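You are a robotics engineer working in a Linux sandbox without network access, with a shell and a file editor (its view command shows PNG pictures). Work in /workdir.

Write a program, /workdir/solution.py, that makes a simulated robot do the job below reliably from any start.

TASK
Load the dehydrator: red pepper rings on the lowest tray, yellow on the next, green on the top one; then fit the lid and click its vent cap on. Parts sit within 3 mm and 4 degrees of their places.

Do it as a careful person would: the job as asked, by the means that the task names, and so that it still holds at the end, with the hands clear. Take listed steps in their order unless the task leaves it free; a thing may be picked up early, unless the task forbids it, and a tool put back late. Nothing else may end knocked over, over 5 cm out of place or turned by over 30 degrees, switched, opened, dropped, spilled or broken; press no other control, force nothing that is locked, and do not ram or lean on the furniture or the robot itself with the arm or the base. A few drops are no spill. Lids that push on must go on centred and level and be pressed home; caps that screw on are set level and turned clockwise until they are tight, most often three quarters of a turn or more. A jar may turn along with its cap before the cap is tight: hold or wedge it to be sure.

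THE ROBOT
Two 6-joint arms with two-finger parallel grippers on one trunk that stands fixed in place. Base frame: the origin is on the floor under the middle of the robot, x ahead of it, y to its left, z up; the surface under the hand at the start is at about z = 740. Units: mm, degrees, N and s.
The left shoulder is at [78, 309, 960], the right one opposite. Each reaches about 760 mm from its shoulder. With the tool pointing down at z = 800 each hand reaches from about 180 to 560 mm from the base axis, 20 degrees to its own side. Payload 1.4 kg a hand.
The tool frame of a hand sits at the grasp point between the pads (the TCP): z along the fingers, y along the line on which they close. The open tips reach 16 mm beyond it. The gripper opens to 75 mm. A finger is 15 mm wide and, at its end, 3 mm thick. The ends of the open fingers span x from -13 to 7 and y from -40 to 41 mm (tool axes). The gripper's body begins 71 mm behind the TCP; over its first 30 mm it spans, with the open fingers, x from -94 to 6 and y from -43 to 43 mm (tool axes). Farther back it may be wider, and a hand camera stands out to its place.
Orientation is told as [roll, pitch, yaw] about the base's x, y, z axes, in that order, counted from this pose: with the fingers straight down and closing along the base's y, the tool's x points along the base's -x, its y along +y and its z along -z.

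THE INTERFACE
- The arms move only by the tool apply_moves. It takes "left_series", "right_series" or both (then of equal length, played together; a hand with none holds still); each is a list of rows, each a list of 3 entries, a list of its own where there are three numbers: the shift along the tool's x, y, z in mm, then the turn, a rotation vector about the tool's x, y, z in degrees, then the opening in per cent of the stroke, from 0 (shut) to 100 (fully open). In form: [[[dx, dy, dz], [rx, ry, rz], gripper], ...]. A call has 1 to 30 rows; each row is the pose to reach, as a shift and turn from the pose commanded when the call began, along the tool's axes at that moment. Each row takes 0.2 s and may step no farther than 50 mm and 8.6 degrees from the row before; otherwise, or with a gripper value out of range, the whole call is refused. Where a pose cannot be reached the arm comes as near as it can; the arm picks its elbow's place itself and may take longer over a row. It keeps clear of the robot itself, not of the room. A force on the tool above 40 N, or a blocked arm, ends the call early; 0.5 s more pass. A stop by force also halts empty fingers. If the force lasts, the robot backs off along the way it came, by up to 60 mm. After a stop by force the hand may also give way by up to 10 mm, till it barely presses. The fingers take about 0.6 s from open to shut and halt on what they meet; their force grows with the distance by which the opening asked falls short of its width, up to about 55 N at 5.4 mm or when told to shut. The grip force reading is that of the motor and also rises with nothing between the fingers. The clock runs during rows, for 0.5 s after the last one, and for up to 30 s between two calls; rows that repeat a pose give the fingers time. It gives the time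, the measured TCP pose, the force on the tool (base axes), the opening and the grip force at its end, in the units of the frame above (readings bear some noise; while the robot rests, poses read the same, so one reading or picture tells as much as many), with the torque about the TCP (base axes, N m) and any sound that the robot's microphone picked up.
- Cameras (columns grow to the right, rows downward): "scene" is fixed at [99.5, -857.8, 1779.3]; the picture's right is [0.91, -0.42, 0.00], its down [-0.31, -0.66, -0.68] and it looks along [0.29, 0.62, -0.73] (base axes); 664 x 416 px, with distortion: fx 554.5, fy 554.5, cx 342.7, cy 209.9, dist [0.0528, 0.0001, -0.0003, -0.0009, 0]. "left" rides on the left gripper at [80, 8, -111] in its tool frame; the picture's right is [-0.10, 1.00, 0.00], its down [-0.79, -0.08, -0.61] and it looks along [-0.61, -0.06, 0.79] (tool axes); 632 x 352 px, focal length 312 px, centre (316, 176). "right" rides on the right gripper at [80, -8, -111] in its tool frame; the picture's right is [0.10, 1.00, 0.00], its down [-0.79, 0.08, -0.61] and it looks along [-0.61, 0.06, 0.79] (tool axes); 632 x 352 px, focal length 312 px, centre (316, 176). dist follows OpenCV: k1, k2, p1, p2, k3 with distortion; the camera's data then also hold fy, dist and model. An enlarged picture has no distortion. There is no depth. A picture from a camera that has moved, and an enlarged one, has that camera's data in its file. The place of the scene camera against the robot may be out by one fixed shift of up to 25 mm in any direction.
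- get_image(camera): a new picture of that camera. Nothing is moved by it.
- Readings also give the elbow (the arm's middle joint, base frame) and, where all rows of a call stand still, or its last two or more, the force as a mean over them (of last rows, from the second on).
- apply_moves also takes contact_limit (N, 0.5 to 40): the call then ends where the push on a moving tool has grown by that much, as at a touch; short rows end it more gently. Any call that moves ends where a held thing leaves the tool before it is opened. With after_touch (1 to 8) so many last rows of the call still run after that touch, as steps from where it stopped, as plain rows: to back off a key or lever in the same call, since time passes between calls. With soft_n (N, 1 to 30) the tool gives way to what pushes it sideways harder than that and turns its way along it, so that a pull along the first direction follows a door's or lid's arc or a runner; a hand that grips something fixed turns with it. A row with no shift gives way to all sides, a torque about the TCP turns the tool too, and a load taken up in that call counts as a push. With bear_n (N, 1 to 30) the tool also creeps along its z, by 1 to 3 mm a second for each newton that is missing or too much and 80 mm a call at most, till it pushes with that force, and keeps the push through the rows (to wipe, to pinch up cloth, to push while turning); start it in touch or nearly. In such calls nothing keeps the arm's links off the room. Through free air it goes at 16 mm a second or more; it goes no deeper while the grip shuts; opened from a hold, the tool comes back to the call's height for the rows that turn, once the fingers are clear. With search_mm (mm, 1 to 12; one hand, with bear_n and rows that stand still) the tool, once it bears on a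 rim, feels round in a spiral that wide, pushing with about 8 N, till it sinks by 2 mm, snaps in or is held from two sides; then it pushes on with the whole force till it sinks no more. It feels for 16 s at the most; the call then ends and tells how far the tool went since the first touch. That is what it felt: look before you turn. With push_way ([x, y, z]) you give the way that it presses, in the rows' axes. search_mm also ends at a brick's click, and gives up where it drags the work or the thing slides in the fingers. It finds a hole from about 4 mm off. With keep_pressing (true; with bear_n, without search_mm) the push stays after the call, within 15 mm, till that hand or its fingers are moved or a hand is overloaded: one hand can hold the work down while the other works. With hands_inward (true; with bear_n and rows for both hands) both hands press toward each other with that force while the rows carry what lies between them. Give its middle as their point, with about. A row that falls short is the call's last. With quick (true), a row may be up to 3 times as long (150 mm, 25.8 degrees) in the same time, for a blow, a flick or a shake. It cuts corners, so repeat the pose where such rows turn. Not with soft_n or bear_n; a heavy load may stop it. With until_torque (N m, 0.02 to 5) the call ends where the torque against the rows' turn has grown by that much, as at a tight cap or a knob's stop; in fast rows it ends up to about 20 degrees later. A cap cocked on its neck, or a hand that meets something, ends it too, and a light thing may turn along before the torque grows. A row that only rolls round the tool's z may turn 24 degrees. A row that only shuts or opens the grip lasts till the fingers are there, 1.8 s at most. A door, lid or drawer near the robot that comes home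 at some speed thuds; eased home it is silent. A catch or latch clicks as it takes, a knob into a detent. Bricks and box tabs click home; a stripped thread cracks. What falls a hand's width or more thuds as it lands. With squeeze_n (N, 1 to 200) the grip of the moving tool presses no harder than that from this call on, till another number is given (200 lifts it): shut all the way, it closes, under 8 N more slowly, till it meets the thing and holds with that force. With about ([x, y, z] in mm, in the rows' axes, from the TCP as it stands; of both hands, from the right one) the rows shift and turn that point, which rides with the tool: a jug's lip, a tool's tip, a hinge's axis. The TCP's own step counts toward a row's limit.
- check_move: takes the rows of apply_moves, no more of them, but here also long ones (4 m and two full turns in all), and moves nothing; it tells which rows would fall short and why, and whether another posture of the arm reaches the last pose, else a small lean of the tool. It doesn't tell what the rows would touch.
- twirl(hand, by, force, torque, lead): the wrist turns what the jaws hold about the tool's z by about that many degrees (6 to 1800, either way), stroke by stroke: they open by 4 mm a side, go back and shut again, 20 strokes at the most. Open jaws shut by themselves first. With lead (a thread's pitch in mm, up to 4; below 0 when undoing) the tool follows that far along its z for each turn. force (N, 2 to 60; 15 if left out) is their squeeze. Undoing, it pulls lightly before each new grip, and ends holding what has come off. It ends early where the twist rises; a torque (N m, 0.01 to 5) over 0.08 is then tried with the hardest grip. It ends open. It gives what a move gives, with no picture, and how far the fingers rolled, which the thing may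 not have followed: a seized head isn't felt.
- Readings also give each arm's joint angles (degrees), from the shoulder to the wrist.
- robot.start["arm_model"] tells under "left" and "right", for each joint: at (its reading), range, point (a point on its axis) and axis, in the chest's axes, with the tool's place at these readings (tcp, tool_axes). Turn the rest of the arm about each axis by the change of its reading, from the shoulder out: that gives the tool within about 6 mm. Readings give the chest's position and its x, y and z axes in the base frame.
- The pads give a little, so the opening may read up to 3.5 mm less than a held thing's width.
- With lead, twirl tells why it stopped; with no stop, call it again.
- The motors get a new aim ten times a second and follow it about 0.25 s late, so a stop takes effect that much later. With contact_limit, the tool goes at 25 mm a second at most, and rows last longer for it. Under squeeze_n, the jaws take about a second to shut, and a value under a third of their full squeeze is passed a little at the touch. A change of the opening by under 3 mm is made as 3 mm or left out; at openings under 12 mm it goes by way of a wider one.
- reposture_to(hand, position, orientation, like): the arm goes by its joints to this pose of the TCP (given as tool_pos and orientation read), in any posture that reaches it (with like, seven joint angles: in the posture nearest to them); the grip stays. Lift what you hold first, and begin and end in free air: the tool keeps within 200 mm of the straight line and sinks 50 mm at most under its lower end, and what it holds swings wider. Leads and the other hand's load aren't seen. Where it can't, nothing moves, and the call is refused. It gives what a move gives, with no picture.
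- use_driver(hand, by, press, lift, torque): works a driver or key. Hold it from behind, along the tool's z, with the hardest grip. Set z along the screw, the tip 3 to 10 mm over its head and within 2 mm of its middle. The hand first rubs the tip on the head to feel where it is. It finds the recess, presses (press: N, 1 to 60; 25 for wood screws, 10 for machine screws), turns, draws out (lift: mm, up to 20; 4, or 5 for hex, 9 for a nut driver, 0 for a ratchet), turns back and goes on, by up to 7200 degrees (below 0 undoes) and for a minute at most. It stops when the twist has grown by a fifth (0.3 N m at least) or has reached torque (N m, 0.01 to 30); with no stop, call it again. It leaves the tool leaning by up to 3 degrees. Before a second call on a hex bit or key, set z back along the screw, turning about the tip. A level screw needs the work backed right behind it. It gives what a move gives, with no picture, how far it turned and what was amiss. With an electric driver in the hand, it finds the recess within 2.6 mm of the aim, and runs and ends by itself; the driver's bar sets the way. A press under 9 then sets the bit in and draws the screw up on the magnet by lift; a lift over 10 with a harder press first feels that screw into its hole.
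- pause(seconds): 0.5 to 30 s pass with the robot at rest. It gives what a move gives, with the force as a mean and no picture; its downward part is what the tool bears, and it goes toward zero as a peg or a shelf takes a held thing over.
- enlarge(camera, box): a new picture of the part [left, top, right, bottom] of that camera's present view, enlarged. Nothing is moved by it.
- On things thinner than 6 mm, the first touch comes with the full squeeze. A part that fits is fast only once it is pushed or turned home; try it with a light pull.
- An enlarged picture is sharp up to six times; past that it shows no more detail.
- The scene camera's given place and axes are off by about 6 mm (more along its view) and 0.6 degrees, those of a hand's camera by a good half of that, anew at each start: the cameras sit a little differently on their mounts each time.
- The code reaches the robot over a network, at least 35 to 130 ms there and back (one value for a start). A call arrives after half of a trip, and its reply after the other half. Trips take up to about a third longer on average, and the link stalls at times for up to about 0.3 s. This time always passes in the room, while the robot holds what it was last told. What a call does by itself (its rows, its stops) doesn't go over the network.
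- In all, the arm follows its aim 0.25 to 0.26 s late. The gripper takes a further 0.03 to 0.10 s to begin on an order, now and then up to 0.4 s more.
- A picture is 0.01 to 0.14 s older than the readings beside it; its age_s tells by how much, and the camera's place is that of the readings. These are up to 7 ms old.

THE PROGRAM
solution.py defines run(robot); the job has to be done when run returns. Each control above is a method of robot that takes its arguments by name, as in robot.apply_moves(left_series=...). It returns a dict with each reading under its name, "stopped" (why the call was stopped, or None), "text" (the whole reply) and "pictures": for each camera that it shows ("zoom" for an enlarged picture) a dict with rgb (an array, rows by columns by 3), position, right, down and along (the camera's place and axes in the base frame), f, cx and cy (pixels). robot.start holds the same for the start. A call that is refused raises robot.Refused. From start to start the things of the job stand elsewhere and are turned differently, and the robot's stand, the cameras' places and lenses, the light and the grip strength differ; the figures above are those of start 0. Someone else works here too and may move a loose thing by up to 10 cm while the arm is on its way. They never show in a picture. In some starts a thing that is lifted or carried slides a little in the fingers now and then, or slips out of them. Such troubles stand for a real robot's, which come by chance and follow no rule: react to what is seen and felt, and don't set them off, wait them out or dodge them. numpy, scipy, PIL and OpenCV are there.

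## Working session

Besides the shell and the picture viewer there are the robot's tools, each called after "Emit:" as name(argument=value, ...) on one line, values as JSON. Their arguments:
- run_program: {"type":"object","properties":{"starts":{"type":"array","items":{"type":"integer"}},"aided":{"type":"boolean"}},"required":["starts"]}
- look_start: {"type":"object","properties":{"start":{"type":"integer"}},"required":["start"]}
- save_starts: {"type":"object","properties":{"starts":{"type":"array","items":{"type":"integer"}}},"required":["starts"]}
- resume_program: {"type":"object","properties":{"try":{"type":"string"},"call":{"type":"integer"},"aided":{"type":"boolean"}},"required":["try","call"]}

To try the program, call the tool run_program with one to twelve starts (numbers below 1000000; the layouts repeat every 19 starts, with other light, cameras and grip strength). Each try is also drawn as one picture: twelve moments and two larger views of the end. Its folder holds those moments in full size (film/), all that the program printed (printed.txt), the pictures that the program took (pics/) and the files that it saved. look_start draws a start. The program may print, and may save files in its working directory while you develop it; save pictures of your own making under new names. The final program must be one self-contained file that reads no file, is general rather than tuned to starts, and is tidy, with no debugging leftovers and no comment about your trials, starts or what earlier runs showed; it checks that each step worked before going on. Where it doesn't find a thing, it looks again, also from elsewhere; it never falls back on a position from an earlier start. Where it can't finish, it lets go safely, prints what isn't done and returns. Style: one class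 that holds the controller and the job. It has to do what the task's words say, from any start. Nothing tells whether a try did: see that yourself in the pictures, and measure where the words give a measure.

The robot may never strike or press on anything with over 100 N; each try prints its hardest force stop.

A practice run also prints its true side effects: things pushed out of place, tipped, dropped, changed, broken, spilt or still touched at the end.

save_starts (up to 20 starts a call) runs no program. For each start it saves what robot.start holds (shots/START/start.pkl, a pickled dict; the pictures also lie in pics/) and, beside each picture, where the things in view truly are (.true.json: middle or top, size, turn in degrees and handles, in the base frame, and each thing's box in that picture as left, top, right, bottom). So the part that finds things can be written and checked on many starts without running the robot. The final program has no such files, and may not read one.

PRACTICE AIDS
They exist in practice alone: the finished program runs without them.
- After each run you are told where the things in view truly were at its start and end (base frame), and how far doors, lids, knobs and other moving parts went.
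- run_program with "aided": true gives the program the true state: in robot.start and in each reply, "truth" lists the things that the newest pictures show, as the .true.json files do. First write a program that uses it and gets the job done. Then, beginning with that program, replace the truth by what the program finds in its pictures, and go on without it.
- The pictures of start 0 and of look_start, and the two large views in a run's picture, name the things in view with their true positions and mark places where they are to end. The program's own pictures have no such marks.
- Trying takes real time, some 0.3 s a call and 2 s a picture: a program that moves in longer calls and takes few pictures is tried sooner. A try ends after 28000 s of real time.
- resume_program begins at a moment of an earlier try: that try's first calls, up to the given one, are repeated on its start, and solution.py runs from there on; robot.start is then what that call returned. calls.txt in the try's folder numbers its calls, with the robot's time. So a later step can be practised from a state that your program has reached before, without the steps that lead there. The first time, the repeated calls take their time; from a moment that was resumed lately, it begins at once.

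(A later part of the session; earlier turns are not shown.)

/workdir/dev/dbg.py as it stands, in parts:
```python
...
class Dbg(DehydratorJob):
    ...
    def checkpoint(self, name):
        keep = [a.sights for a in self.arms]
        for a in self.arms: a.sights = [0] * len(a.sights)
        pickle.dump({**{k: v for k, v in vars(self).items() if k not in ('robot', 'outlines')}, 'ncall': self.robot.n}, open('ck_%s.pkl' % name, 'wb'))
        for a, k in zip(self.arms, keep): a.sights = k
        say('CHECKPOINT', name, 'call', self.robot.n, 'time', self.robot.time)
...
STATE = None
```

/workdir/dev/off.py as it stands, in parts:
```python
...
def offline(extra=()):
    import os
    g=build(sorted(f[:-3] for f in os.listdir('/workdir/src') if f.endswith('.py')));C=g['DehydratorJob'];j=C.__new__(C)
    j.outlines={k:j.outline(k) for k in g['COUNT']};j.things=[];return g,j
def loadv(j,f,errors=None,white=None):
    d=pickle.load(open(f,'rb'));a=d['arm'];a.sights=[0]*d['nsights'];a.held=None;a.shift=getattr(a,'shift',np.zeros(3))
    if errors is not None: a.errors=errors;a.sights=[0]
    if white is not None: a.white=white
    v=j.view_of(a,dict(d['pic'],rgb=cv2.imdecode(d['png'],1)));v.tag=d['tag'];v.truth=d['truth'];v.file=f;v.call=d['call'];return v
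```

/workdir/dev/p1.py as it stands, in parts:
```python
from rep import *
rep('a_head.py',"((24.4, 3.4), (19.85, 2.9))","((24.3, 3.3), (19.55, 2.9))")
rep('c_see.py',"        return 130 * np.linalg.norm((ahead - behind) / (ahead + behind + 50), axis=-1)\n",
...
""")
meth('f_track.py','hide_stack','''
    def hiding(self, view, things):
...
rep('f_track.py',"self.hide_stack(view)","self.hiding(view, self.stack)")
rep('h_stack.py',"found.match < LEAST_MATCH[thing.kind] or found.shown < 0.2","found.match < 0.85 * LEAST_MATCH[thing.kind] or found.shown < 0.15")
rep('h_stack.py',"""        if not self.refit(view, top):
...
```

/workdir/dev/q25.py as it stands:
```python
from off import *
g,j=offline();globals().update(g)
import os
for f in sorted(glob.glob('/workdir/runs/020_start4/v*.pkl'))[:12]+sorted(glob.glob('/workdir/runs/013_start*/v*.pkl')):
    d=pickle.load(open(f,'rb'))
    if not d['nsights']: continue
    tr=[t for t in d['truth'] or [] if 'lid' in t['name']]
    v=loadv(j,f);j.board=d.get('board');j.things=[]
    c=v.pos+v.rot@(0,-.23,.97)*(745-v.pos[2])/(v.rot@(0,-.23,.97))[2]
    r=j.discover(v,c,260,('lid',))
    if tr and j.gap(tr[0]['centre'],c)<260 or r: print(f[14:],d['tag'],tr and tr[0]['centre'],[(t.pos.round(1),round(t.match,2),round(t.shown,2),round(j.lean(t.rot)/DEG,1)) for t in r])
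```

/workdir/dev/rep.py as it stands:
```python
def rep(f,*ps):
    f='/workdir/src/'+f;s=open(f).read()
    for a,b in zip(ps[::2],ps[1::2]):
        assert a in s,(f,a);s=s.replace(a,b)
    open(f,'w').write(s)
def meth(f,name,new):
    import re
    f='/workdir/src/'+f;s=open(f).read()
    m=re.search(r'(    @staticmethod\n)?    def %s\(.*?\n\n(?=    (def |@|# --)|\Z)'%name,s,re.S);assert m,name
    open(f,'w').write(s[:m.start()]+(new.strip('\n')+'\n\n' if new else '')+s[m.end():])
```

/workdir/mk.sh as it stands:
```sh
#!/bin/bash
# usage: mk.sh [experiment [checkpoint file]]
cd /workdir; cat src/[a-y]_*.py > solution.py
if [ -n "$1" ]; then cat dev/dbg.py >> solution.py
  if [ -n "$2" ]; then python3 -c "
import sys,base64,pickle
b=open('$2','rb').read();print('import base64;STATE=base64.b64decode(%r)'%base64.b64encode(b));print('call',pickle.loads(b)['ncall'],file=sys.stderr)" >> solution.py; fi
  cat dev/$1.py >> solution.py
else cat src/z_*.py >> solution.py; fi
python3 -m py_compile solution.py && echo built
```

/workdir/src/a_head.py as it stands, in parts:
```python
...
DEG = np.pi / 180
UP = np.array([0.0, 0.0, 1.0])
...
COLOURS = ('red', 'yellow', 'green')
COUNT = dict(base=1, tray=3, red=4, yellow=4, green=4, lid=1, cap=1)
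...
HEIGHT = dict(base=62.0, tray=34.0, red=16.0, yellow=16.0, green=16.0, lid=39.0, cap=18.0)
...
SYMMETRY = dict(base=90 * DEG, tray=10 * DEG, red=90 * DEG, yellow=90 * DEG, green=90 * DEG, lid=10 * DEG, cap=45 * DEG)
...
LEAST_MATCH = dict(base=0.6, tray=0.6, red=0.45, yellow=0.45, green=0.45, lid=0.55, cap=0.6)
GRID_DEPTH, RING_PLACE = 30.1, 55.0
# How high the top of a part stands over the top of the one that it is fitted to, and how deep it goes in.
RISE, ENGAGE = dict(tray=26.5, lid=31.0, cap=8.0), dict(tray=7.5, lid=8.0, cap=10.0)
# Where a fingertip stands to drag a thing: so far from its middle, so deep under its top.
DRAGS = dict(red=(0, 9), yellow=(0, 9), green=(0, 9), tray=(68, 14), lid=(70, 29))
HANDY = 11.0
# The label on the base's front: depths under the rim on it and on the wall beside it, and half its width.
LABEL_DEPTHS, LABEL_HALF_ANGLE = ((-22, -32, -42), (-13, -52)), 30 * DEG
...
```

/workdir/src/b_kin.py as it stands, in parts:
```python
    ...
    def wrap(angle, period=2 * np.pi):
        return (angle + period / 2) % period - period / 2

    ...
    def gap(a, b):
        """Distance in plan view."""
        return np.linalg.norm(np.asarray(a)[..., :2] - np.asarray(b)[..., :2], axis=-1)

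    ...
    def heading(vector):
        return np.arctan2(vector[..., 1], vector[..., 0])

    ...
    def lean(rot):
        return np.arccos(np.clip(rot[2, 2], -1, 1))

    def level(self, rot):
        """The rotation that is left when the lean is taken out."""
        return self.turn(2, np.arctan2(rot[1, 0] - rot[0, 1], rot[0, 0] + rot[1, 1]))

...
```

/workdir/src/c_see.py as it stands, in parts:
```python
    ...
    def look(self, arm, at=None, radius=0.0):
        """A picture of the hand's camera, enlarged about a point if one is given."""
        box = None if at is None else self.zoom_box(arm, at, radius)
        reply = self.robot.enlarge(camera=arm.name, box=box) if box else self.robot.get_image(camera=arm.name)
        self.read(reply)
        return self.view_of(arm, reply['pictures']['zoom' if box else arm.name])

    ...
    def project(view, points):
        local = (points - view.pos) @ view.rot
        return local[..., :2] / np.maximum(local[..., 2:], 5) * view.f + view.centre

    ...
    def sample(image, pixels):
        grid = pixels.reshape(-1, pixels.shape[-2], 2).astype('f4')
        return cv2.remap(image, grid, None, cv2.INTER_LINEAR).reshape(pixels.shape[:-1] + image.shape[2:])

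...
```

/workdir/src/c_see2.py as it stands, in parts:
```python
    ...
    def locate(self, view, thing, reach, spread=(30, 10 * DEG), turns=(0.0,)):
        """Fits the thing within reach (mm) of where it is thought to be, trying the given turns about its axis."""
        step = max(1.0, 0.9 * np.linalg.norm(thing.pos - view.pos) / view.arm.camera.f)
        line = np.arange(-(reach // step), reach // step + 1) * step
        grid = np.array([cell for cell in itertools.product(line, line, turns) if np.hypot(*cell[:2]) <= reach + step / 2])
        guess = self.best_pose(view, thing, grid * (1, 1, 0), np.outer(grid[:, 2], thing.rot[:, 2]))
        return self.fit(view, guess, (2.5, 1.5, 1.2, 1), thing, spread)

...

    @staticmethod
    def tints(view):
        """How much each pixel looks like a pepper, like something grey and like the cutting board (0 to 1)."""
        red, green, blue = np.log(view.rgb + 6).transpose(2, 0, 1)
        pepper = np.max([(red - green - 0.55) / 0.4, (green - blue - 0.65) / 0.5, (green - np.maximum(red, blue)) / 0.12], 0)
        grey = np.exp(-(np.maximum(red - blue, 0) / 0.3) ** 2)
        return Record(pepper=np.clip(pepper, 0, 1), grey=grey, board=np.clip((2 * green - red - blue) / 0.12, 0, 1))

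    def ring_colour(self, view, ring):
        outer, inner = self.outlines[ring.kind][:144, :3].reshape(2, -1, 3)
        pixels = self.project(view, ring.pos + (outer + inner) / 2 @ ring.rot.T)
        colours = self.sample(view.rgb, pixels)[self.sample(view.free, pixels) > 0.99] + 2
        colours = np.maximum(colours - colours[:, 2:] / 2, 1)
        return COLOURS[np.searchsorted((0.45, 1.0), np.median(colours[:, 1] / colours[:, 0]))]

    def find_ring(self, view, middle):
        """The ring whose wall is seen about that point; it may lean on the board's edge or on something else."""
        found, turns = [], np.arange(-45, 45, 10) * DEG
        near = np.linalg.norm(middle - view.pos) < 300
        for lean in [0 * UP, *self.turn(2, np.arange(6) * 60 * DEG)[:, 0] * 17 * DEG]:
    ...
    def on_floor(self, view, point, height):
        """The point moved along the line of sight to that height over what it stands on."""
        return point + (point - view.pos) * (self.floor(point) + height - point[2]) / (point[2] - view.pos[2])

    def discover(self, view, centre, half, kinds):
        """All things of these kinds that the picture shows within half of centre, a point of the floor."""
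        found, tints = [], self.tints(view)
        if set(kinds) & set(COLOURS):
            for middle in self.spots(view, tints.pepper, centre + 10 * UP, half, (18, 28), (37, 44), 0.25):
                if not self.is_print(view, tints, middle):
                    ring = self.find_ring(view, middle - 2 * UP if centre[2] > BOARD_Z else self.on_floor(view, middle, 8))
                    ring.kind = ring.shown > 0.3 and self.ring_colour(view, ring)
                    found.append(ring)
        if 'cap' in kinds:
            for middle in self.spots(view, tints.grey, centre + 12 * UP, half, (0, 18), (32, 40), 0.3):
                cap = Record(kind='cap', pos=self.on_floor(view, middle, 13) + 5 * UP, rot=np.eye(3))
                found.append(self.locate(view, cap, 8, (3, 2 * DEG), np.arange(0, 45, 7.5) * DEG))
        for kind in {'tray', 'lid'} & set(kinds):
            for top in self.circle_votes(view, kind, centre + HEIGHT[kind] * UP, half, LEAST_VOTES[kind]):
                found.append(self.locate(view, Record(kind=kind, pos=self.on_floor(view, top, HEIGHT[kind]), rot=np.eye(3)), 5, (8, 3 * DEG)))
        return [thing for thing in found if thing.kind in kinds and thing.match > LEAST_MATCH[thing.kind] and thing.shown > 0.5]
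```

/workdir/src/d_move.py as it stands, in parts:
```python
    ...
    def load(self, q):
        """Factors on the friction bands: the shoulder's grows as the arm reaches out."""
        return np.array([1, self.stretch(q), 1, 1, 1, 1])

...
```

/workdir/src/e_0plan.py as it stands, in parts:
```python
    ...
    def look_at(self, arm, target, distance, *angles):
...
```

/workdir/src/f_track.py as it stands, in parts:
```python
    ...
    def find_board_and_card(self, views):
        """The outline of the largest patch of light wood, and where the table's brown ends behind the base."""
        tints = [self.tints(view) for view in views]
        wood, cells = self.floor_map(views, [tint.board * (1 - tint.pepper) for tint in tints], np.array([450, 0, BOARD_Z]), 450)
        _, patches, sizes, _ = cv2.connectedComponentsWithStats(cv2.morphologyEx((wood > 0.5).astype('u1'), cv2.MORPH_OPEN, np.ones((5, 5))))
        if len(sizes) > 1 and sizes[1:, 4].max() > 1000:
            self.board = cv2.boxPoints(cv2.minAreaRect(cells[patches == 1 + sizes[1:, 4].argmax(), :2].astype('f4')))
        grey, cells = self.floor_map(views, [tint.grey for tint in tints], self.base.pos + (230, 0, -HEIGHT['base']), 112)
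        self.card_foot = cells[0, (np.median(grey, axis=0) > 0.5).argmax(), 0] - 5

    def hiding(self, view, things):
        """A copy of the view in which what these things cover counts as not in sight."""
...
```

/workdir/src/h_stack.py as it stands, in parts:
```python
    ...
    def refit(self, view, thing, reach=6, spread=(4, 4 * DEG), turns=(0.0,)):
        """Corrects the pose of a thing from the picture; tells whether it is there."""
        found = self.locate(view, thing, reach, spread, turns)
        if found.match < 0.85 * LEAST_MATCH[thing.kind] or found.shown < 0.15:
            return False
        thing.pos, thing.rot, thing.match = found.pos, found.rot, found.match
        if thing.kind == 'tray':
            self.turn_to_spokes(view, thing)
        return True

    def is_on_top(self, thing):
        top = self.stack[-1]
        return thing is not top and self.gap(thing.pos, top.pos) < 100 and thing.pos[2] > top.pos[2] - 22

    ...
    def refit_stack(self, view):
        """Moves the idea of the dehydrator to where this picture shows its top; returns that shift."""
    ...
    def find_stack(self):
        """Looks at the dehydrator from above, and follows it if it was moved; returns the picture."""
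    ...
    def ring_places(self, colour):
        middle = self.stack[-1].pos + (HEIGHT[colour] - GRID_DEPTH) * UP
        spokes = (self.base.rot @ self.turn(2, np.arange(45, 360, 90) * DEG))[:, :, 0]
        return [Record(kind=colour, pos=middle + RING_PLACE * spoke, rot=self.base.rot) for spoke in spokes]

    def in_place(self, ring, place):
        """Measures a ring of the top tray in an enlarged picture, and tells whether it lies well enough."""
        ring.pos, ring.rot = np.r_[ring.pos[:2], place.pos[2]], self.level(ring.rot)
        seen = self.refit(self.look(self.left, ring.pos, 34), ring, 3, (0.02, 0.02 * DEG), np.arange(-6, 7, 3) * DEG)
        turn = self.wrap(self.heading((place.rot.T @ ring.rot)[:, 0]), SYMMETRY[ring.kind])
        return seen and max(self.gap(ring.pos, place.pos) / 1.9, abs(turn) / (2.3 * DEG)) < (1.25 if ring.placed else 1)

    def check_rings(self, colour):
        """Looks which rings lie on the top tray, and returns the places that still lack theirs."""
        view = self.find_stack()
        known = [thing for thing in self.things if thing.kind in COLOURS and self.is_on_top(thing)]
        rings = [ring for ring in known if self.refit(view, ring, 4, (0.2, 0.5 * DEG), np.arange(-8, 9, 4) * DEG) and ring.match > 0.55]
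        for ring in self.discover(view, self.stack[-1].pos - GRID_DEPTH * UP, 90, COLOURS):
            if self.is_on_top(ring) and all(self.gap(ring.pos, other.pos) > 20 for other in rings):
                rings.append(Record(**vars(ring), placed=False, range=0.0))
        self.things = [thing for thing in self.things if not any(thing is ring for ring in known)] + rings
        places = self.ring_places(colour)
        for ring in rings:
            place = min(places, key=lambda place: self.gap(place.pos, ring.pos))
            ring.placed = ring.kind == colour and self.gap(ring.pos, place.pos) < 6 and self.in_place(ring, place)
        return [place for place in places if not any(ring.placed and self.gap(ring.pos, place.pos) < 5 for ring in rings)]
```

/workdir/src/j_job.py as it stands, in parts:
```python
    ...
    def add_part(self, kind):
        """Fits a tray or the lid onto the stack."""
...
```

```bash
cd /workdir/dev && python3 - <<'E'
from rep import *
rep('c_see2.py',"""                found.append(self.locate(view, Record(kind=kind, pos=self.on_floor(view, top, HEIGHT[kind]), rot=np.eye(3)), 5, (8, 3 * DEG)))
""","""                part = self.locate(view, Record(kind=kind, pos=self.on_floor(view, top, HEIGHT[kind]), rot=np.eye(3)), 5, (8, 3 * DEG))
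                tray = part if kind == 'tray' else self.locate(view, Record(kind='tray', pos=part.pos + HUB_DEPTH * UP, rot=np.eye(3)), 5, (8, 3 * DEG))
                found.append(tray if tray.match > 0.5 else part)
""")
rep('a_head.py',"GRID_DEPTH, RING_PLACE = 30.1, 55.0","GRID_DEPTH, HUB_DEPTH, RING_PLACE = 30.1, 7.7, 55.0","-7.7","-HUB_DEPTH")
E
python3 q25.py 2>&1 | sed 's/np.float64//g;s/array//g' | grep start0
cat > q26.py <<'E'
from off import *
g,j=offline();globals().update(g)
# share of pepper-coloured wall for discovered rings, real and ghost
R=[]
for f in sorted(glob.glob('/workdir/runs/019_start4/v*.pkl'))+sorted(glob.glob('/workdir/runs/013_start*/v*.pkl')):
    d=pickle.load(open(f,'rb'))
    if not d['nsights'] or not d['truth']: continue
    if '019' in f[:20] and d['tag'] not in('inspect','check_rings'): continue
    v=loadv(j,f);j.board=d.get('board');j.things=d['things'];j.stack=d['stack']
    if v.f>400: continue
    c=v.pos+v.rot@(0,-.23,.97)*(745-v.pos[2])/(v.rot@(0,-.23,.97))[2]
    if d['tag']=='check_rings': r=j.discover(v,j.stack[-1].pos-GRID_DEPTH*UP,90,COLOURS)
    else: r=j.discover(j.hiding(v,j.stack),c,200,COLOURS)
    tn=j.tints(v)
    for t in r:
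        o,i=j.outlines['red'][:144,:3].reshape(2,-1,3);px=j.project(v,t.pos+(o+i)/2@t.rot.T);ok=j.sample(v.free,px)>.99
        sh=(j.sample(tn.pepper,px)[ok]>.4).mean()
        tr=[x for x in d['truth'] if x['name'].startswith(t.kind)];e=min([np.linalg.norm(np.array(x['centre'])+8*UP-t.pos) for x in tr]+[999])
        R.append((sh,t.match,e));
        if sh<.85 or e>28: print(f[14:],d['tag'],t.kind,t.pos.round(0),'share %.2f m %.2f s %.2f lean %.0f err %.0f'%(sh,t.match,t.shown,j.lean(t.rot)/DEG,e))
print(len(R))
E
time python3 q26.py | head -60
```

```text
013_start0/v019.pkl  [] [(([ 737.9, -213.4,  778.3]), (0.84), (0.92), (1.0))]
013_start0/v020.pkl  [] [(([ 737.6, -216.8,  781.6]), (0.81), (0.88), (1.1))]
013_start0/v022.pkl  [] [(([ 738.2, -217.6,  781.6]), (0.89), (0.75), (1.1))]
013_start0/v042.pkl  [] [(([ 737.2, -220.3,  778.7]), (0.88), (0.86), (0.8))]
019_start4/v002.pkl inspect red [232. -17. 767.] share 0.78 m 0.90 s 1.00 lean 1 err 3
019_start4/v002.pkl inspect yellow [318.  70. 766.] share 0.68 m 0.92 s 1.00 lean 0 err 3
019_start4/v014.pkl check_rings red [422. 305. 814.] share 0.79 m 0.85 s 1.00 lean 1 err 5
019_start4/v027.pkl check_rings red [424. 306. 813.] share 0.78 m 0.78 s 1.00 lean 0 err 6
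019_start4/v029.pkl inspect green [404.  77. 766.] share 0.77 m 0.49 s 0.60 lean 0 err 4
019_start4/v029.pkl inspect red [232.  70. 765.] share 0.75 m 0.92 s 1.00 lean 11 err 4
019_start4/v039.pkl check_rings red [417. 227. 816.] share 0.79 m 0.90 s 1.00 lean 2 err 5
019_start4/v039.pkl check_rings red [423. 304. 814.] share 0.79 m 0.79 s 1.00 lean 1 err 6
019_start4/v056.pkl check_rings red [416. 228. 814.] share 0.81 m 0.85 s 1.00 lean 2 err 5
019_start4/v056.pkl check_rings red [423. 305. 813.] share 0.81 m 0.82 s 1.00 lean 1 err 6
019_start4/v071.pkl check_rings red [416. 226. 815.] share 0.81 m 0.85 s 1.00 lean 2 err 5
019_start4/v071.pkl check_rings red [423. 304. 814.] share 0.78 m 0.81 s 1.00 lean 1 err 5
019_start4/v087.pkl check_rings red [416. 228. 816.] share 0.82 m 0.88 s 1.00 lean 2 err 5
019_start4/v087.pkl check_rings red [422. 306. 814.] share 0.79 m 0.81 s 1.00 lean 0 err 5
019_start4/v115.pkl check_rings yellow [423. 305. 841.] share 0.81 m 0.76 s 1.00 lean 2 err 7
019_start4/v117.pkl inspect yellow [ 247. -162.  761.] share 0.28 m 0.46 s 0.72 lean 19 err 37
019_start4/v131.pkl check_rings yellow [417. 227. 840.] share 0.83 m 0.74 s 1.00 lean 3 err 6
019_start4/v131.pkl check_rings yellow [422. 304. 841.] share 0.81 m 0.75 s 1.00 lean 1 err 6
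019_start4/v144.pkl check_rings yellow [423. 304. 841.] share 0.81 m 0.74 s 1.00 lean 0 err 7
019_start4/v160.pkl check_rings yellow [417. 229. 840.] share 0.83 m 0.76 s 1.00 lean 2 err 7
019_start4/v160.pkl check_rings yellow [422. 306. 842.] share 0.79 m 0.74 s 1.00 lean 0 err 6
019_start4/v176.pkl check_rings yellow [417. 229. 841.] share 0.83 m 0.76 s 1.00 lean 2 err 6
019_start4/v176.pkl check_rings yellow [422. 306. 841.] share 0.81 m 0.73 s 1.00 lean 2 err 6
019_start4/v243.pkl check_rings green [481. 179. 871.] share 0.29 m 0.51 s 0.60 lean 14 err 44
019_start4/v272.pkl check_rings green [544. 294. 869.] share 0.23 m 0.51 s 0.77 lean 0 err 51
019_start4/v289.pkl check_rings green [543. 290. 868.] share 0.21 m 0.49 s 0.84 lean 0 err 53
019_start4/v319.pkl check_rings green [451. 202. 868.] share 0.40 m 0.52 s 0.92 lean 17 err 39
019_start4/v333.pkl check_rings green [543. 288. 868.] share 0.20 m 0.46 s 0.83 lean 0 err 54
013_start0/v020.pkl  yellow [ 463. -296.  757.] share 0.79 m 0.72 s 1.00 lean 1 err 11
013_start0/v020.pkl  red [ 518. -204.  756.] share 0.77 m 0.79 s 0.78 lean 0 err 13
013_start0/v020.pkl  red [ 420. -209.  757.] share 0.40 m 0.76 s 1.00 lean 1 err 10
013_start0/v021.pkl  red [328. -97. 756.] share 0.83 m 0.73 s 1.00 lean 0 err 12
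013_start0/v024.pkl  red [326.  39. 756.] share 0.76 m 0.54 s 1.00 lean 1 err 14
013_start0/v024.pkl  red [ 326. -100.  757.] share 0.56 m 0.69 s 1.00 lean 1 err 10
013_start0/v025.pkl  yellow [671. 179. 756.] share 0.83 m 0.98 s 0.97 lean 0 err 20
013_start0/v035.pkl  yellow [721. 175. 756.] share 0.79 m 0.46 s 1.00 lean 0 err 39
013_start0/v036.pkl  yellow [674. 170. 756.] share 0.53 m 0.49 s 1.00 lean 0 err 12
013_start0/v040.pkl  red [ 512. -208.  766.] share 0.81 m 0.83 s 1.00 lean 0 err 4
013_start0/v040.pkl  yellow [ 459. -297.  766.] share 0.68 m 0.83 s 1.00 lean 1 err 3
013_start0/v040.pkl  red [ 418. -212.  765.] share 0.71 m 0.90 s 1.00 lean 1 err 3
013_start0/v044.pkl  red [ 419. -209.  766.] share 0.83 m 0.78 s 1.00 lean 0 err 4
013_start4/v020.pkl  yellow [ 431. -128.  757.] share 0.72 m 0.89 s 1.00 lean 1 err 9
013_start4/v021.pkl  yellow [278. -89. 757.] share 0.76 m 0.86 s 1.00 lean 2 err 11
013_start4/v021.pkl  yellow [ 278. -187.  757.] share 0.54 m 0.83 s 1.00 lean 1 err 11
013_start4/v021.pkl  red [362. -83. 757.] share 0.83 m 0.88 s 1.00 lean 1 err 13
013_start4/v023.pkl  red [565.  89. 756.] share 0.72 m 0.64 s 1.00 lean 0 err 4
013_start4/v024.pkl  green [327.  -3. 757.] share 0.85 m 0.76 s 1.00 lean 1 err 16
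013_start4/v024.pkl  yellow [324.  84. 757.] share 0.72 m 0.60 s 1.00 lean 1 err 18
013_start4/v024.pkl  red [365. -82. 757.] share 0.74 m 0.78 s 1.00 lean 1 err 15
013_start4/v024.pkl  red [235.  -7. 757.] share 0.71 m 0.68 s 1.00 lean 1 err 13
013_start4/v024.pkl  yellow [281. -88. 757.] share 0.68 m 0.54 s 0.96 lean 0 err 14
013_start4/v034.pkl  red [568.  93. 756.] share 0.78 m 0.49 s 1.00 lean 0 err 8
013_start6/v020.pkl  yellow [530. -77. 757.] share 0.82 m 0.94 s 1.00 lean 1 err 16
013_start6/v020.pkl  yellow [441. -78. 757.] share 0.79 m 0.94 s 1.00 lean 1 err 14
013_start6/v020.pkl  red [ 438. -189.  756.] share 0.69 m 0.95 s 1.00 lean 0 err 12
013_start6/v022.pkl  red [639. 181. 756.] share 0.64 m 0.65 s 0.98 lean 0 err 9
013_start6/v023.pkl  yellow [551. 146. 756.] share 0.83 m 0.69 s 1.00 lean 1 err 21
013_start6/v023.pkl  yellow [445. -77. 758.] share 0.75 m 0.82 s 0.97 lean 1 err 18
013_start6/v023.pkl  yellow [415.   5. 757.] share 0.58 m 0.81 s 1.00 lean 1 err 17
013_start6/v024.pkl  red [359. 105. 757.] share 0.82 m 0.75 s 1.00 lean 1 err 20
real	0m30.079s
user	0m27.620s
sys	0m3.372s
```

```bash
cd /workdir && for r in 017 018 019; do echo == $r; awk '/^>rehearse/{p=1} /^>add_rings|^CHECK/{p=0} p' runs/${r}_start4/log.txt | grep -v '^>take\|mv ' | cut -c1-170; done | head -120
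```

```text
== 017
== 018
>rehearse 78 cost 1.6 tilt 0
   refit v3 base [460.9 263.9 801.7] yaw 175.5 lean 0.1 d [ 1.   1.3 -0.1] m 0.99 s 0.74  | true [454. 262. 802.] -95.0 0
   refit v4 base [461.6 262.2 801.8] yaw 175.5 lean 0.1 d [ 0.7 -1.7  0.1] m 0.98 s 0.72  | true [454. 262. 802.] -95.0 0
   refit v5 tray [283.4 525.1 775.2] yaw 4.7 lean 1.0 d [ 2.   0.2 -1. ] m 0.92 s 0.70  | true [275. 519. 774.] 5.0 0
   refit v6 tray [283.6 525.8 775.5] yaw 4.7 lean 1.0 d [0.2 0.7 0.2] m 0.89 s 0.67  | true [275. 519. 774.] 5.0 0
   settle 1 moves [ 0.1  0.1 -0.1] [ 0.3 -0.2 -0.4]
   grip 90 0 -> 32.9 26.1
   refit v7 tray [284.4 524.5 812.2] yaw 5.1 lean 0.9 d [ 1.3 -0.8 -0.8] m 0.84 s 0.61  | true [276. 518. 811.] 5.0 0
   refit v8 tray [459.2 265.7 864.1] yaw -54.5 lean 0.5 d [-0.9  1.3  0. ] m 0.80 s 0.61  | true [452. 265. 864.] -55.0 1
>seat 94 left tray [461.6 262.2 828.3] yaw -54.5 lean 0.0
   settle 2 moves [ 0.3 -0.1 -2. ] [-0.3 -0.2  0.6]
   refit v9 tray [463.2 261.2 832.6] yaw -54.0 lean 2.3 d [-0.9  0.1  0.2] m 0.88 s 0.61  | true [457. 261. 833.] -54.0 2
   settle 1 moves [-0.   0.1 -0.4] [ 0.  -0.4  1.1]
   refit v10 tray [461.2 263.4 828.9] yaw -54.1 lean 0.1 d [ 0.5 -0.1 -0. ] m 0.87 s 0.61  | true [454. 262. 829.] -54.0 0
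   grip 105 44.9 -> 44.8 0.1
   refit v11 tray [460.9 263.2 828.1] yaw -54.0 lean 0.1 d [-0.3 -0.2 -0.9] m 0.89 s 0.70  | true [454. 262. 829.] -54.0 0
== 019
>rehearse 288 cost 0.4 tilt 10
   refit v94 tray [460.6 263.4 828.7] yaw -54.1 lean 0.0 d [ 2.  -0.4  0.1] m 0.88 s 0.32  | true [453. 262. 829.] -54.0 0
   refit v95 tray [461.4 263.9 829.1] yaw -54.1 lean 0.1 d [0.8 0.6 0.5] m 0.86 s 0.31  | true [453. 262. 829.] -54.0 0
   refit v96 tray [507.8 501.4 774.8] yaw -0.7 lean 0.6 d [ 1.5 -0.8 -0.2] m 0.91 s 0.72  | true [499. 500. 774.] -1.0 0
   refit v97 tray [506.7 504.6 775.1] yaw -0.0 lean 0.6 d [-1.1  3.2  0.3] m 0.89 s 0.68  | true [499. 500. 774.] -1.0 0
   settle 0 moves [-0.3  1.2  0.9] [ 0.1 -0.1 -0.2]
   grip 299 0 -> 33.1 26.0
   refit v98 tray [506.1 505.  811.2] yaw -0.2 lean 0.7 d [ 0.1 -0.1 -0.6] m 0.83 s 0.65  | true [498. 503. 811.] -1.0 1
   refit v99 tray [460.2 264.1 896.2] yaw -25.1 lean 0.1 d [-1.   0.7  0.4] m 0.76 s 0.65  | true [453. 264. 896.] -25.0 0
>seat 303 left tray [461.4 263.9 855.6] yaw -24.5 lean 0.0
   settle 2 moves [-0.5  0.2 -0.2] [ 0.  -0.1  0.4]
   refit v100 tray [461.5 263.7 855.9] yaw -24.1 lean 0.1 d [ 0.3  0.1 -0.2] m 0.87 s 0.66  | true [453. 263. 856.] -24.0 0
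   grip 309 45.1 -> 45.2 0.0
   refit v101 tray [460.9 264.  855.6] yaw -24.0 lean 0.0 d [-0.5  0.3 -0.3] m 0.90 s 0.69  | true [453. 263. 856.] -24.0 0
>rehearse 466 cost 3.0 tilt 30
   refit v183 tray [461.1 263.6 856.1] yaw -24.2 lean 0.2 d [ 1.5 -1.   0.4] m 0.93 s 0.27  | true [453. 263. 856.] -24.0 0
   refit v184 tray [462.2 263.5 856.3] yaw -24.3 lean 0.1 d [ 1.1 -0.1  0.2] m 0.91 s 0.26  | true [453. 263. 856.] -24.0 0
   refit v185 tray [403.7 777.5 779.3] yaw 4.6 lean 1.0 d [0.7 1.4 0. ] m 0.87 s 0.71  | true [396. 772. 774.] 94.0 0
   refit v186 tray [402.1 779.  779.3] yaw 4.6 lean 1.0 d [-1.6  1.5  0. ] m 0.84 s 0.76  | true [396. 772. 774.] 94.0 0
   settle 0 moves [1.4 0.3 0.8] [ 0.  -0.1 -0. ]
   grip 477 0 -> 33.1 27.6
   refit v187 tray [400.7 772.4 809.2] yaw 4.5 lean 1.3 d [ 2.1 -1.5 -0.2] m 0.80 s 0.77  | true [394. 766. 804.] 94.0 2
   refit v188 tray [457.4 263.4 920.1] yaw -55.1 lean 1.0 d [-0.6  1.   0.3] m 0.79 s 0.77  | true [449. 262. 919.] 35.0 1
>seat 482 left tray [462.2 263.5 882.8] yaw -54.5 lean 0.0
   settle 1 moves [-0.6  0.1 -0. ] [-0.1 -0.   0.2]
   refit v189 tray [461.  263.5 883. ] yaw -54.3 lean 0.1 d [-0.2  0.2 -0.4] m 0.81 s 0.77  | true [452. 263. 883.] 35.0 0
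   grip 487 45.1 -> 45.2 0.0
   refit v190 tray [460.2 263.2 883.1] yaw -54.4 lean 0.1 d [-0.8 -0.3  0.1] m 0.87 s 0.68  | true [452. 263. 883.] 35.0 0
```

```bash
cd /workdir && cat > dev/q27.py <<'E'
import pickle,glob,sys
last={}
for f in sorted(glob.glob('/workdir/runs/%s*/v*.pkl'%sys.argv[1])):
    d=pickle.load(open(f,'rb'))
    for t in d['truth'] or []:
        if ('tray' in t['name'] or 'base' in t['name'] or 'lid' in t['name']) and (t['centre'][2]>800 or 'base' in t['name']) and not d['arm'].held:
            k=(t['name'],round(t['centre'][2]/13.5));c=(tuple(t['centre']),t['yaw'])
            if last.get(k)!=c: print(f[-8:-4],d['tag'],t['name'],c);last[k]=c
E
python3 dev/q27.py 019; grep -n '^[<>]' runs/019_start4/log.txt | sed -n '/green/,$p' | cut -c1-110 | tail -60
```

```text
v001 check_rings dehydrator base ((454.0, 262.0, 771.0), -95.0)
v001 check_rings drying tray ((454.0, 262.0, 812.0), -54.0)
v027 check_rings drying tray ((454.0, 263.0, 812.0), -54.0)
v056 check_rings drying tray ((453.0, 262.0, 812.0), -54.0)
v101 seat drying tray ((453.0, 263.0, 839.0), -24.0)
v190 seat drying tray ((452.0, 263.0, 866.0), 35.0)
v254 set_aside drying tray ((453.0, 263.0, 812.0), -54.0)
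v254 set_aside drying tray ((451.0, 266.0, 866.0), 38.0)
v254 set_aside drying tray ((453.0, 265.0, 839.0), -24.0)
v289 check_rings drying tray ((450.0, 264.0, 866.0), 38.0)
v289 check_rings drying tray ((451.0, 263.0, 839.0), -24.0)
v306 check_rings drying tray ((450.0, 263.0, 866.0), 37.0)
487:>in_place 594 green [421.8 305.4 868.1] yaw -5.3 lean 0.4 green [422.5 304.9 868.2] yaw 175.5 lean 0.0
489:>in_place 595 green [416.1 227.3 868.1] yaw -5.1 lean 0.2 green [416.4 227.3 868.2] yaw 175.5 lean 0.0
491:>in_place 596 green [490.1 223.  871.7] yaw -5.9 lean 0.2 green [494.  221.2 868.2] yaw 175.5 lean 0.0
493:<check_rings empty 1
494:>take 597 left green [476.3 183.7 872.4] yaw 0.3 lean 18.8 cost 5.7 tilt 20
496:<take FAILED
497:>take 600 left green [476.3 183.7 872.4] yaw 0.3 lean 18.8 cost 5.7 tilt 20
500:<take FAILED
501:>take 605 left green [476.4 190.1 871.5] yaw -3.8 lean 18.6 cost 7.2 tilt 20
503:<take FAILED
504:>take 608 left green [476.4 190.1 871.5] yaw -3.8 lean 18.6 cost 7.2 tilt 20
511:>set_aside 618 left
513:<take FAILED
514:>relay 621 green [ 329.9 -298.1  756.5] yaw -12.3 lean 0.9
515:>inspect 621 right green [ 329.9 -298.1  756.5] yaw -12.3 lean 0.9
516:>take 624 right green [ 326.3 -292.2  753.3] yaw -12.2 lean 1.0 cost 1.7 tilt 5
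522:>set_down 632 right green [365.   0. 766.] yaw -44.5 lean 0.0
525:>inspect 638 left green [366.3  -1.2 765.5] yaw 45.3 lean 0.1
526:>take 641 left green [367.8  -3.7 765.8] yaw -44.8 lean 1.4 cost 3.8 tilt 5
532:>lay_ring 650 left green [500.1 298.8 868.2] yaw -4.5 lean 0.0
550:>check_rings 664 green
556:>in_place 666 green [420.  307.5 868.3] yaw -1.7 lean 0.3 green [422.3 309.2 868.3] yaw 175.5 lean 0.0
558:<in_place FAILED
559:>in_place 667 green [417.6 229.6 868.3] yaw -2.6 lean 0.3 green [416.2 231.6 868.3] yaw 175.5 lean 0.0
561:<in_place FAILED
562:>in_place 668 green [497.1 304.6 871.1] yaw -3.2 lean 1.8 green [499.8 303.1 868.3] yaw 175.5 lean 0.0
564:<check_rings empty 3
565:>take 669 left green [419.8 307.8 868.3] yaw -2.6 lean 0.0 cost 3.7 tilt 0
571:>lay_ring 682 left green [422.3 309.2 868.3] yaw -4.5 lean 0.0
601:>check_rings 705 green
608:>in_place 707 green [416.1 226.  868.3] yaw -3.1 lean 0.5 green [414.6 227.7 868.3] yaw 175.5 lean 0.0
610:<in_place FAILED
611:>in_place 708 green [497.3 300.4 868.3] yaw -3.8 lean 0.3 green [498.3 299.1 868.3] yaw 175.5 lean 0.0
613:>in_place 709 green [421.8 309.1 866.8] yaw -4.8 lean 1.7 green [420.7 305.2 868.3] yaw 175.5 lean 0.0
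615:<in_place FAILED
616:<check_rings empty 3
617:>take 710 left green [420.9 309.1 868.3] yaw -4.8 lean 0.0 cost 3.8 tilt 0
625:>lay_ring 720 left green [420.7 305.2 868.3] yaw -4.5 lean 0.0
642:>check_rings 743 green
649:>in_place 745 green [415.1 226.7 868.2] yaw -3.4 lean 0.4 green [414.2 228.1 868.2] yaw 175.5 lean 0.0
651:>in_place 746 green [496.9 300.8 868.2] yaw -3.6 lean 0.2 green [497.9 299.5 868.2] yaw 175.5 lean 0.0
653:>in_place 747 green [420.1 305.3 867.1] yaw -3.2 lean 0.9 green [420.3 305.6 868.2] yaw 175.5 lean 0.0
655:<check_rings empty 1
656:>take 748 left green [509.1 224.6 865.2] yaw 27.3 lean 2.2 cost 10.5 tilt 25
662:>lay_ring 757 left green [491.8 222.  868.2] yaw -4.5 lean 0.0
671:>check_rings 767 green
677:>in_place 769 green [414.7 226.1 868.3] yaw -4.0 lean 0.4 green [413.8 227.4 868.4] yaw 175.5 lean 0.0
679:>in_place 770 green [496.4 300.1 868.4] yaw -3.8 lean 0.2 green [497.5 298.8 868.4] yaw 175.5 lean 0.0
681:>in_place 771 green [419.3 304.6 868.3] yaw -3.2 lean 0.3 green [419.9 304.9 868.4] yaw 175.5 lean 0.0
683:>in_place 772 green [488.3 224.1 870.7] yaw -6.1 lean 0.3 green [491.4 221.3 868.4] yaw 175.5 lean 0.0
685:<in_place FAILED
686:<check_rings empty 1
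687:>take 773 left green [490.2 223.4 868.4] yaw -4.8 lean 0.0 cost 3.8 tilt 5
693:>lay_ring 782 left green [491.4 221.3 868.4] yaw -4.5 lean 0.0
702:>check_rings 792 green
708:>in_place 794 green [415.1 225.6 868.3] yaw -3.6 lean 0.3 green [414.3 227.1 868.3] yaw 175.5 lean 0.0
710:>in_place 795 green [496.9 299.6 868.3] yaw -3.4 lean 0.2 green [497.9 298.5 868.3] yaw 175.5 lean 0.0
712:>in_place 796 green [419.7 304.1 868.3] yaw -2.5 lean 0.3 green [420.4 304.6 868.3] yaw 175.5 lean 0.0
714:>in_place 797 green [488.6 223.1 870.7] yaw -5.8 lean 0.1 green [491.8 221.  868.3] yaw 175.5 lean 0.0
716:<check_rings empty 0
```

```bash
cd /workdir/dev && python3 - <<'E'
from rep import *
meth('c_see2.py','tints','''
    @staticmethod
    def tints(rgb):
        """How much colours look like a pepper, like something grey and like the cutting board (0 to 1)."""
        red, green, blue = np.moveaxis(np.log(rgb + 6), -1, 0)
        pepper = np.max([(red - green - 0.55) / 0.4, (green - blue - 0.65) / 0.5, (green - np.maximum(red, blue)) / 0.12], 0)
        grey = np.exp(-(np.maximum(red - blue, 0) / 0.3) ** 2)
        return Record(pepper=np.clip(pepper, 0, 1), grey=grey, board=np.clip((2 * green - red - blue) / 0.12, 0, 1))
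''')
meth('c_see2.py','ring_colour','''
    def ring_colour(self, view, ring):
        """The colour of a fitted ring; None if too little of its wall fits and looks like pepper."""
        outer, inner = self.outlines[ring.kind][:144, :3].reshape(2, -1, 3)
        pixels = self.project(view, ring.pos + (outer + inner) / 2 @ ring.rot.T)
        colours = self.sample(view.rgb, pixels)[self.sample(view.free, pixels) > 0.99]
        if len(colours) < 15 or ring.match + (self.tints(colours).pepper > 0.4).mean() < 1:
            return None
        colours = np.maximum(colours + 1 - colours[:, 2:] / 2, 1)
        return COLOURS[np.searchsorted((0.45, 1.0), np.median(colours[:, 1] / colours[:, 0]))]
''')
rep('c_see2.py',"ring.kind = ring.shown > 0.3 and self.ring_colour(view, ring)","ring.kind = self.ring_colour(view, ring)","[], self.tints(view)","[], self.tints(view.rgb)")
rep('f_track.py',"self.tints(view) for","self.tints(view.rgb) for")
rep('h_stack.py',"""or found.shown < 0.15:
            return False
""","""or found.shown < 0.15:
            return False
        if thing.kind in COLOURS and self.ring_colour(view, found) is None:
            return False
""")
meth('h_stack.py','in_place','''
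    def in_place(self, ring, place):
        """Measures a ring and the top tray from close by, and tells whether the ring lies well enough."""
        view = self.look_at(self.left, ring.pos, 190, 0, -12)
        shift = view and self.refit_stack(view)
        if shift is None:
            return False
        place.pos = place.pos + shift
        ring.pos, ring.rot = np.r_[ring.pos[:2], place.pos[2]], self.level(ring.rot)
        seen = self.refit(self.look(self.left, ring.pos, 34), ring, 3, (0.02, 0.02 * DEG), np.arange(-6, 7, 3) * DEG)
        return seen and self.offset(ring, place) < (0.8 if ring.placed else 0.6)
''')
meth('h_stack.py','check_rings','''
    def check_rings(self, colour):
        """Looks which rings lie on the top tray, and returns the places that still lack theirs."""
        view = self.find_stack()
        known = [thing for thing in self.things if thing.kind in COLOURS and self.is_on_top(thing)]
        rings = [ring for ring in known if self.refit(view, ring, 4, (0.2, 0.5 * DEG), np.arange(-8, 9, 4) * DEG) and ring.match > 0.5]
        for ring in self.discover(view, self.stack[-1].pos - GRID_DEPTH * UP, 90, COLOURS):
            if self.is_on_top(ring) and all(self.gap(ring.pos, other.pos) > 20 for other in rings):
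                rings.append(Record(**vars(ring), placed=False, range=0.0))
        self.things = [thing for thing in self.things if not any(thing is ring for ring in known)] + rings
        for ring in rings:
            place = min(self.ring_places(colour), key=lambda place: self.gap(place.pos, ring.pos))
            if not ring.placed or self.offset(ring, place) > 1.2 or len(rings) == COUNT[colour]:
                ring.placed = ring.kind == colour and self.offset(ring, place) < 2.5 and self.in_place(ring, place)
        return [place for place in self.ring_places(colour) if not any(ring.placed and self.gap(ring.pos, place.pos) < 9 for ring in rings)]
''')
rep('h_stack.py',"""    def in_place(self""","""    def offset(self, ring, place):
        \"\"\"How far a ring is off its place, as a share of what the job allows.\"\"\"
        turn = self.wrap(self.heading((place.rot.T @ ring.rot)[:, 0]), SYMMETRY[ring.kind])
        return max(self.gap(ring.pos, place.pos) / MOST_SHIFT, abs(turn) / MOST_TURN)

    def in_place(self""")
rep('a_head.py',"HANDY = 11.0","HANDY = 11.0\nMOST_SHIFT, MOST_TURN = 3.0, 4 * DEG","RISE, ENGAGE = dict(tray=26.5, lid=31.0","RISE, ENGAGE = dict(tray=27.0, lid=32.0")
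E
cd ..; cat > dev/x9.py <<'E'
class X(Dbg):
    def main(s):
        s.things=[t for t in s.things if t.placed or t.kind!='green']
        s.check_rings('green')
        s.add_part('lid');s.checkpoint('lid')
def run(robot): X(robot,STATE).main()
E
./mk.sh x9 runs/019_start4/ck_green.pkl
```

```text
builtcall 798
```

Emit:
resume_program(try="019_start4", call=798, aided=true)

```text
start 4: the program ran to its end; ended at 1451 s after 124 calls; force stops 0; side effects: none; picture: runs/021_start4/film.png
truly, at the start (base frame, mm): dehydrator base middle [454.0, 262.0, 771.0], turned -95.0 degrees; drying tray middle [275.0, 519.0, 757.0], turned 5.0 degrees; red pepper ring middle [355.0, -89.0, 758.0], turned -171.0 degrees; red pepper ring middle [230.0, -15.0, 758.0], turned 24.0 degrees; red pepper ring middle [561.0, 88.0, 748.0], turned -54.0 degrees; red pepper ring middle [228.0, 71.0, 758.0], turned 54.0 degrees; drying tray middle [396.0, 772.0, 757.0], turned 94.0 degrees; yellow pepper ring middle [316.0, 71.0, 758.0], turned 83.0 degrees; yellow pepper ring middle [272.0, -189.0, 758.0], turned -46.0 degrees; yellow pepper ring middle [273.0, -94.0, 758.0], turned 81.0 degrees; yellow pepper ring middle [428.0, -129.0, 758.0], turned -77.0 degrees; drying tray middle [499.0, 500.0, 757.0], turned -1.0 degrees; green pepper ring middle [442.0, -19.0, 758.0], turned -151.0 degrees; green pepper ring middle [322.0, -290.0, 748.0], turned -13.0 degrees; green pepper ring middle [402.0, 73.0, 758.0], turned 79.0 degrees; green pepper ring middle [318.0, -12.0, 758.0], turned 66.0 degrees
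truly, at the end (base frame, mm): dehydrator base middle [454.0, 262.0, 771.0], turned -95.0 degrees; drying tray middle [453.0, 263.0, 812.0], turned -54.0 degrees; red pepper ring middle [488.0, 222.0, 807.0], turned -4.0 degrees; red pepper ring middle [417.0, 304.0, 807.0], turned 86.0 degrees; red pepper ring middle [495.0, 298.0, 807.0], turned -4.0 degrees; red pepper ring middle [411.0, 227.0, 807.0], turned 86.0 degrees; drying tray middle [450.0, 263.0, 866.0], turned 37.0 degrees; yellow pepper ring middle [414.0, 304.0, 834.0], turned 85.0 degrees; yellow pepper ring middle [486.0, 222.0, 834.0], turned -4.0 degrees; yellow pepper ring middle [408.0, 227.0, 834.0], turned 175.0 degrees; yellow pepper ring middle [492.0, 298.0, 834.0], turned -4.0 degrees; drying tray middle [451.0, 263.0, 839.0], turned -24.0 degrees; green pepper ring middle [484.0, 223.0, 861.0], turned 175.0 degrees; green pepper ring middle [491.0, 300.0, 861.0], turned 85.0 degrees; green pepper ring middle [413.0, 304.0, 861.0], turned 87.0 degrees; green pepper ring middle [409.0, 226.0, 861.0], turned 86.0 degrees
```

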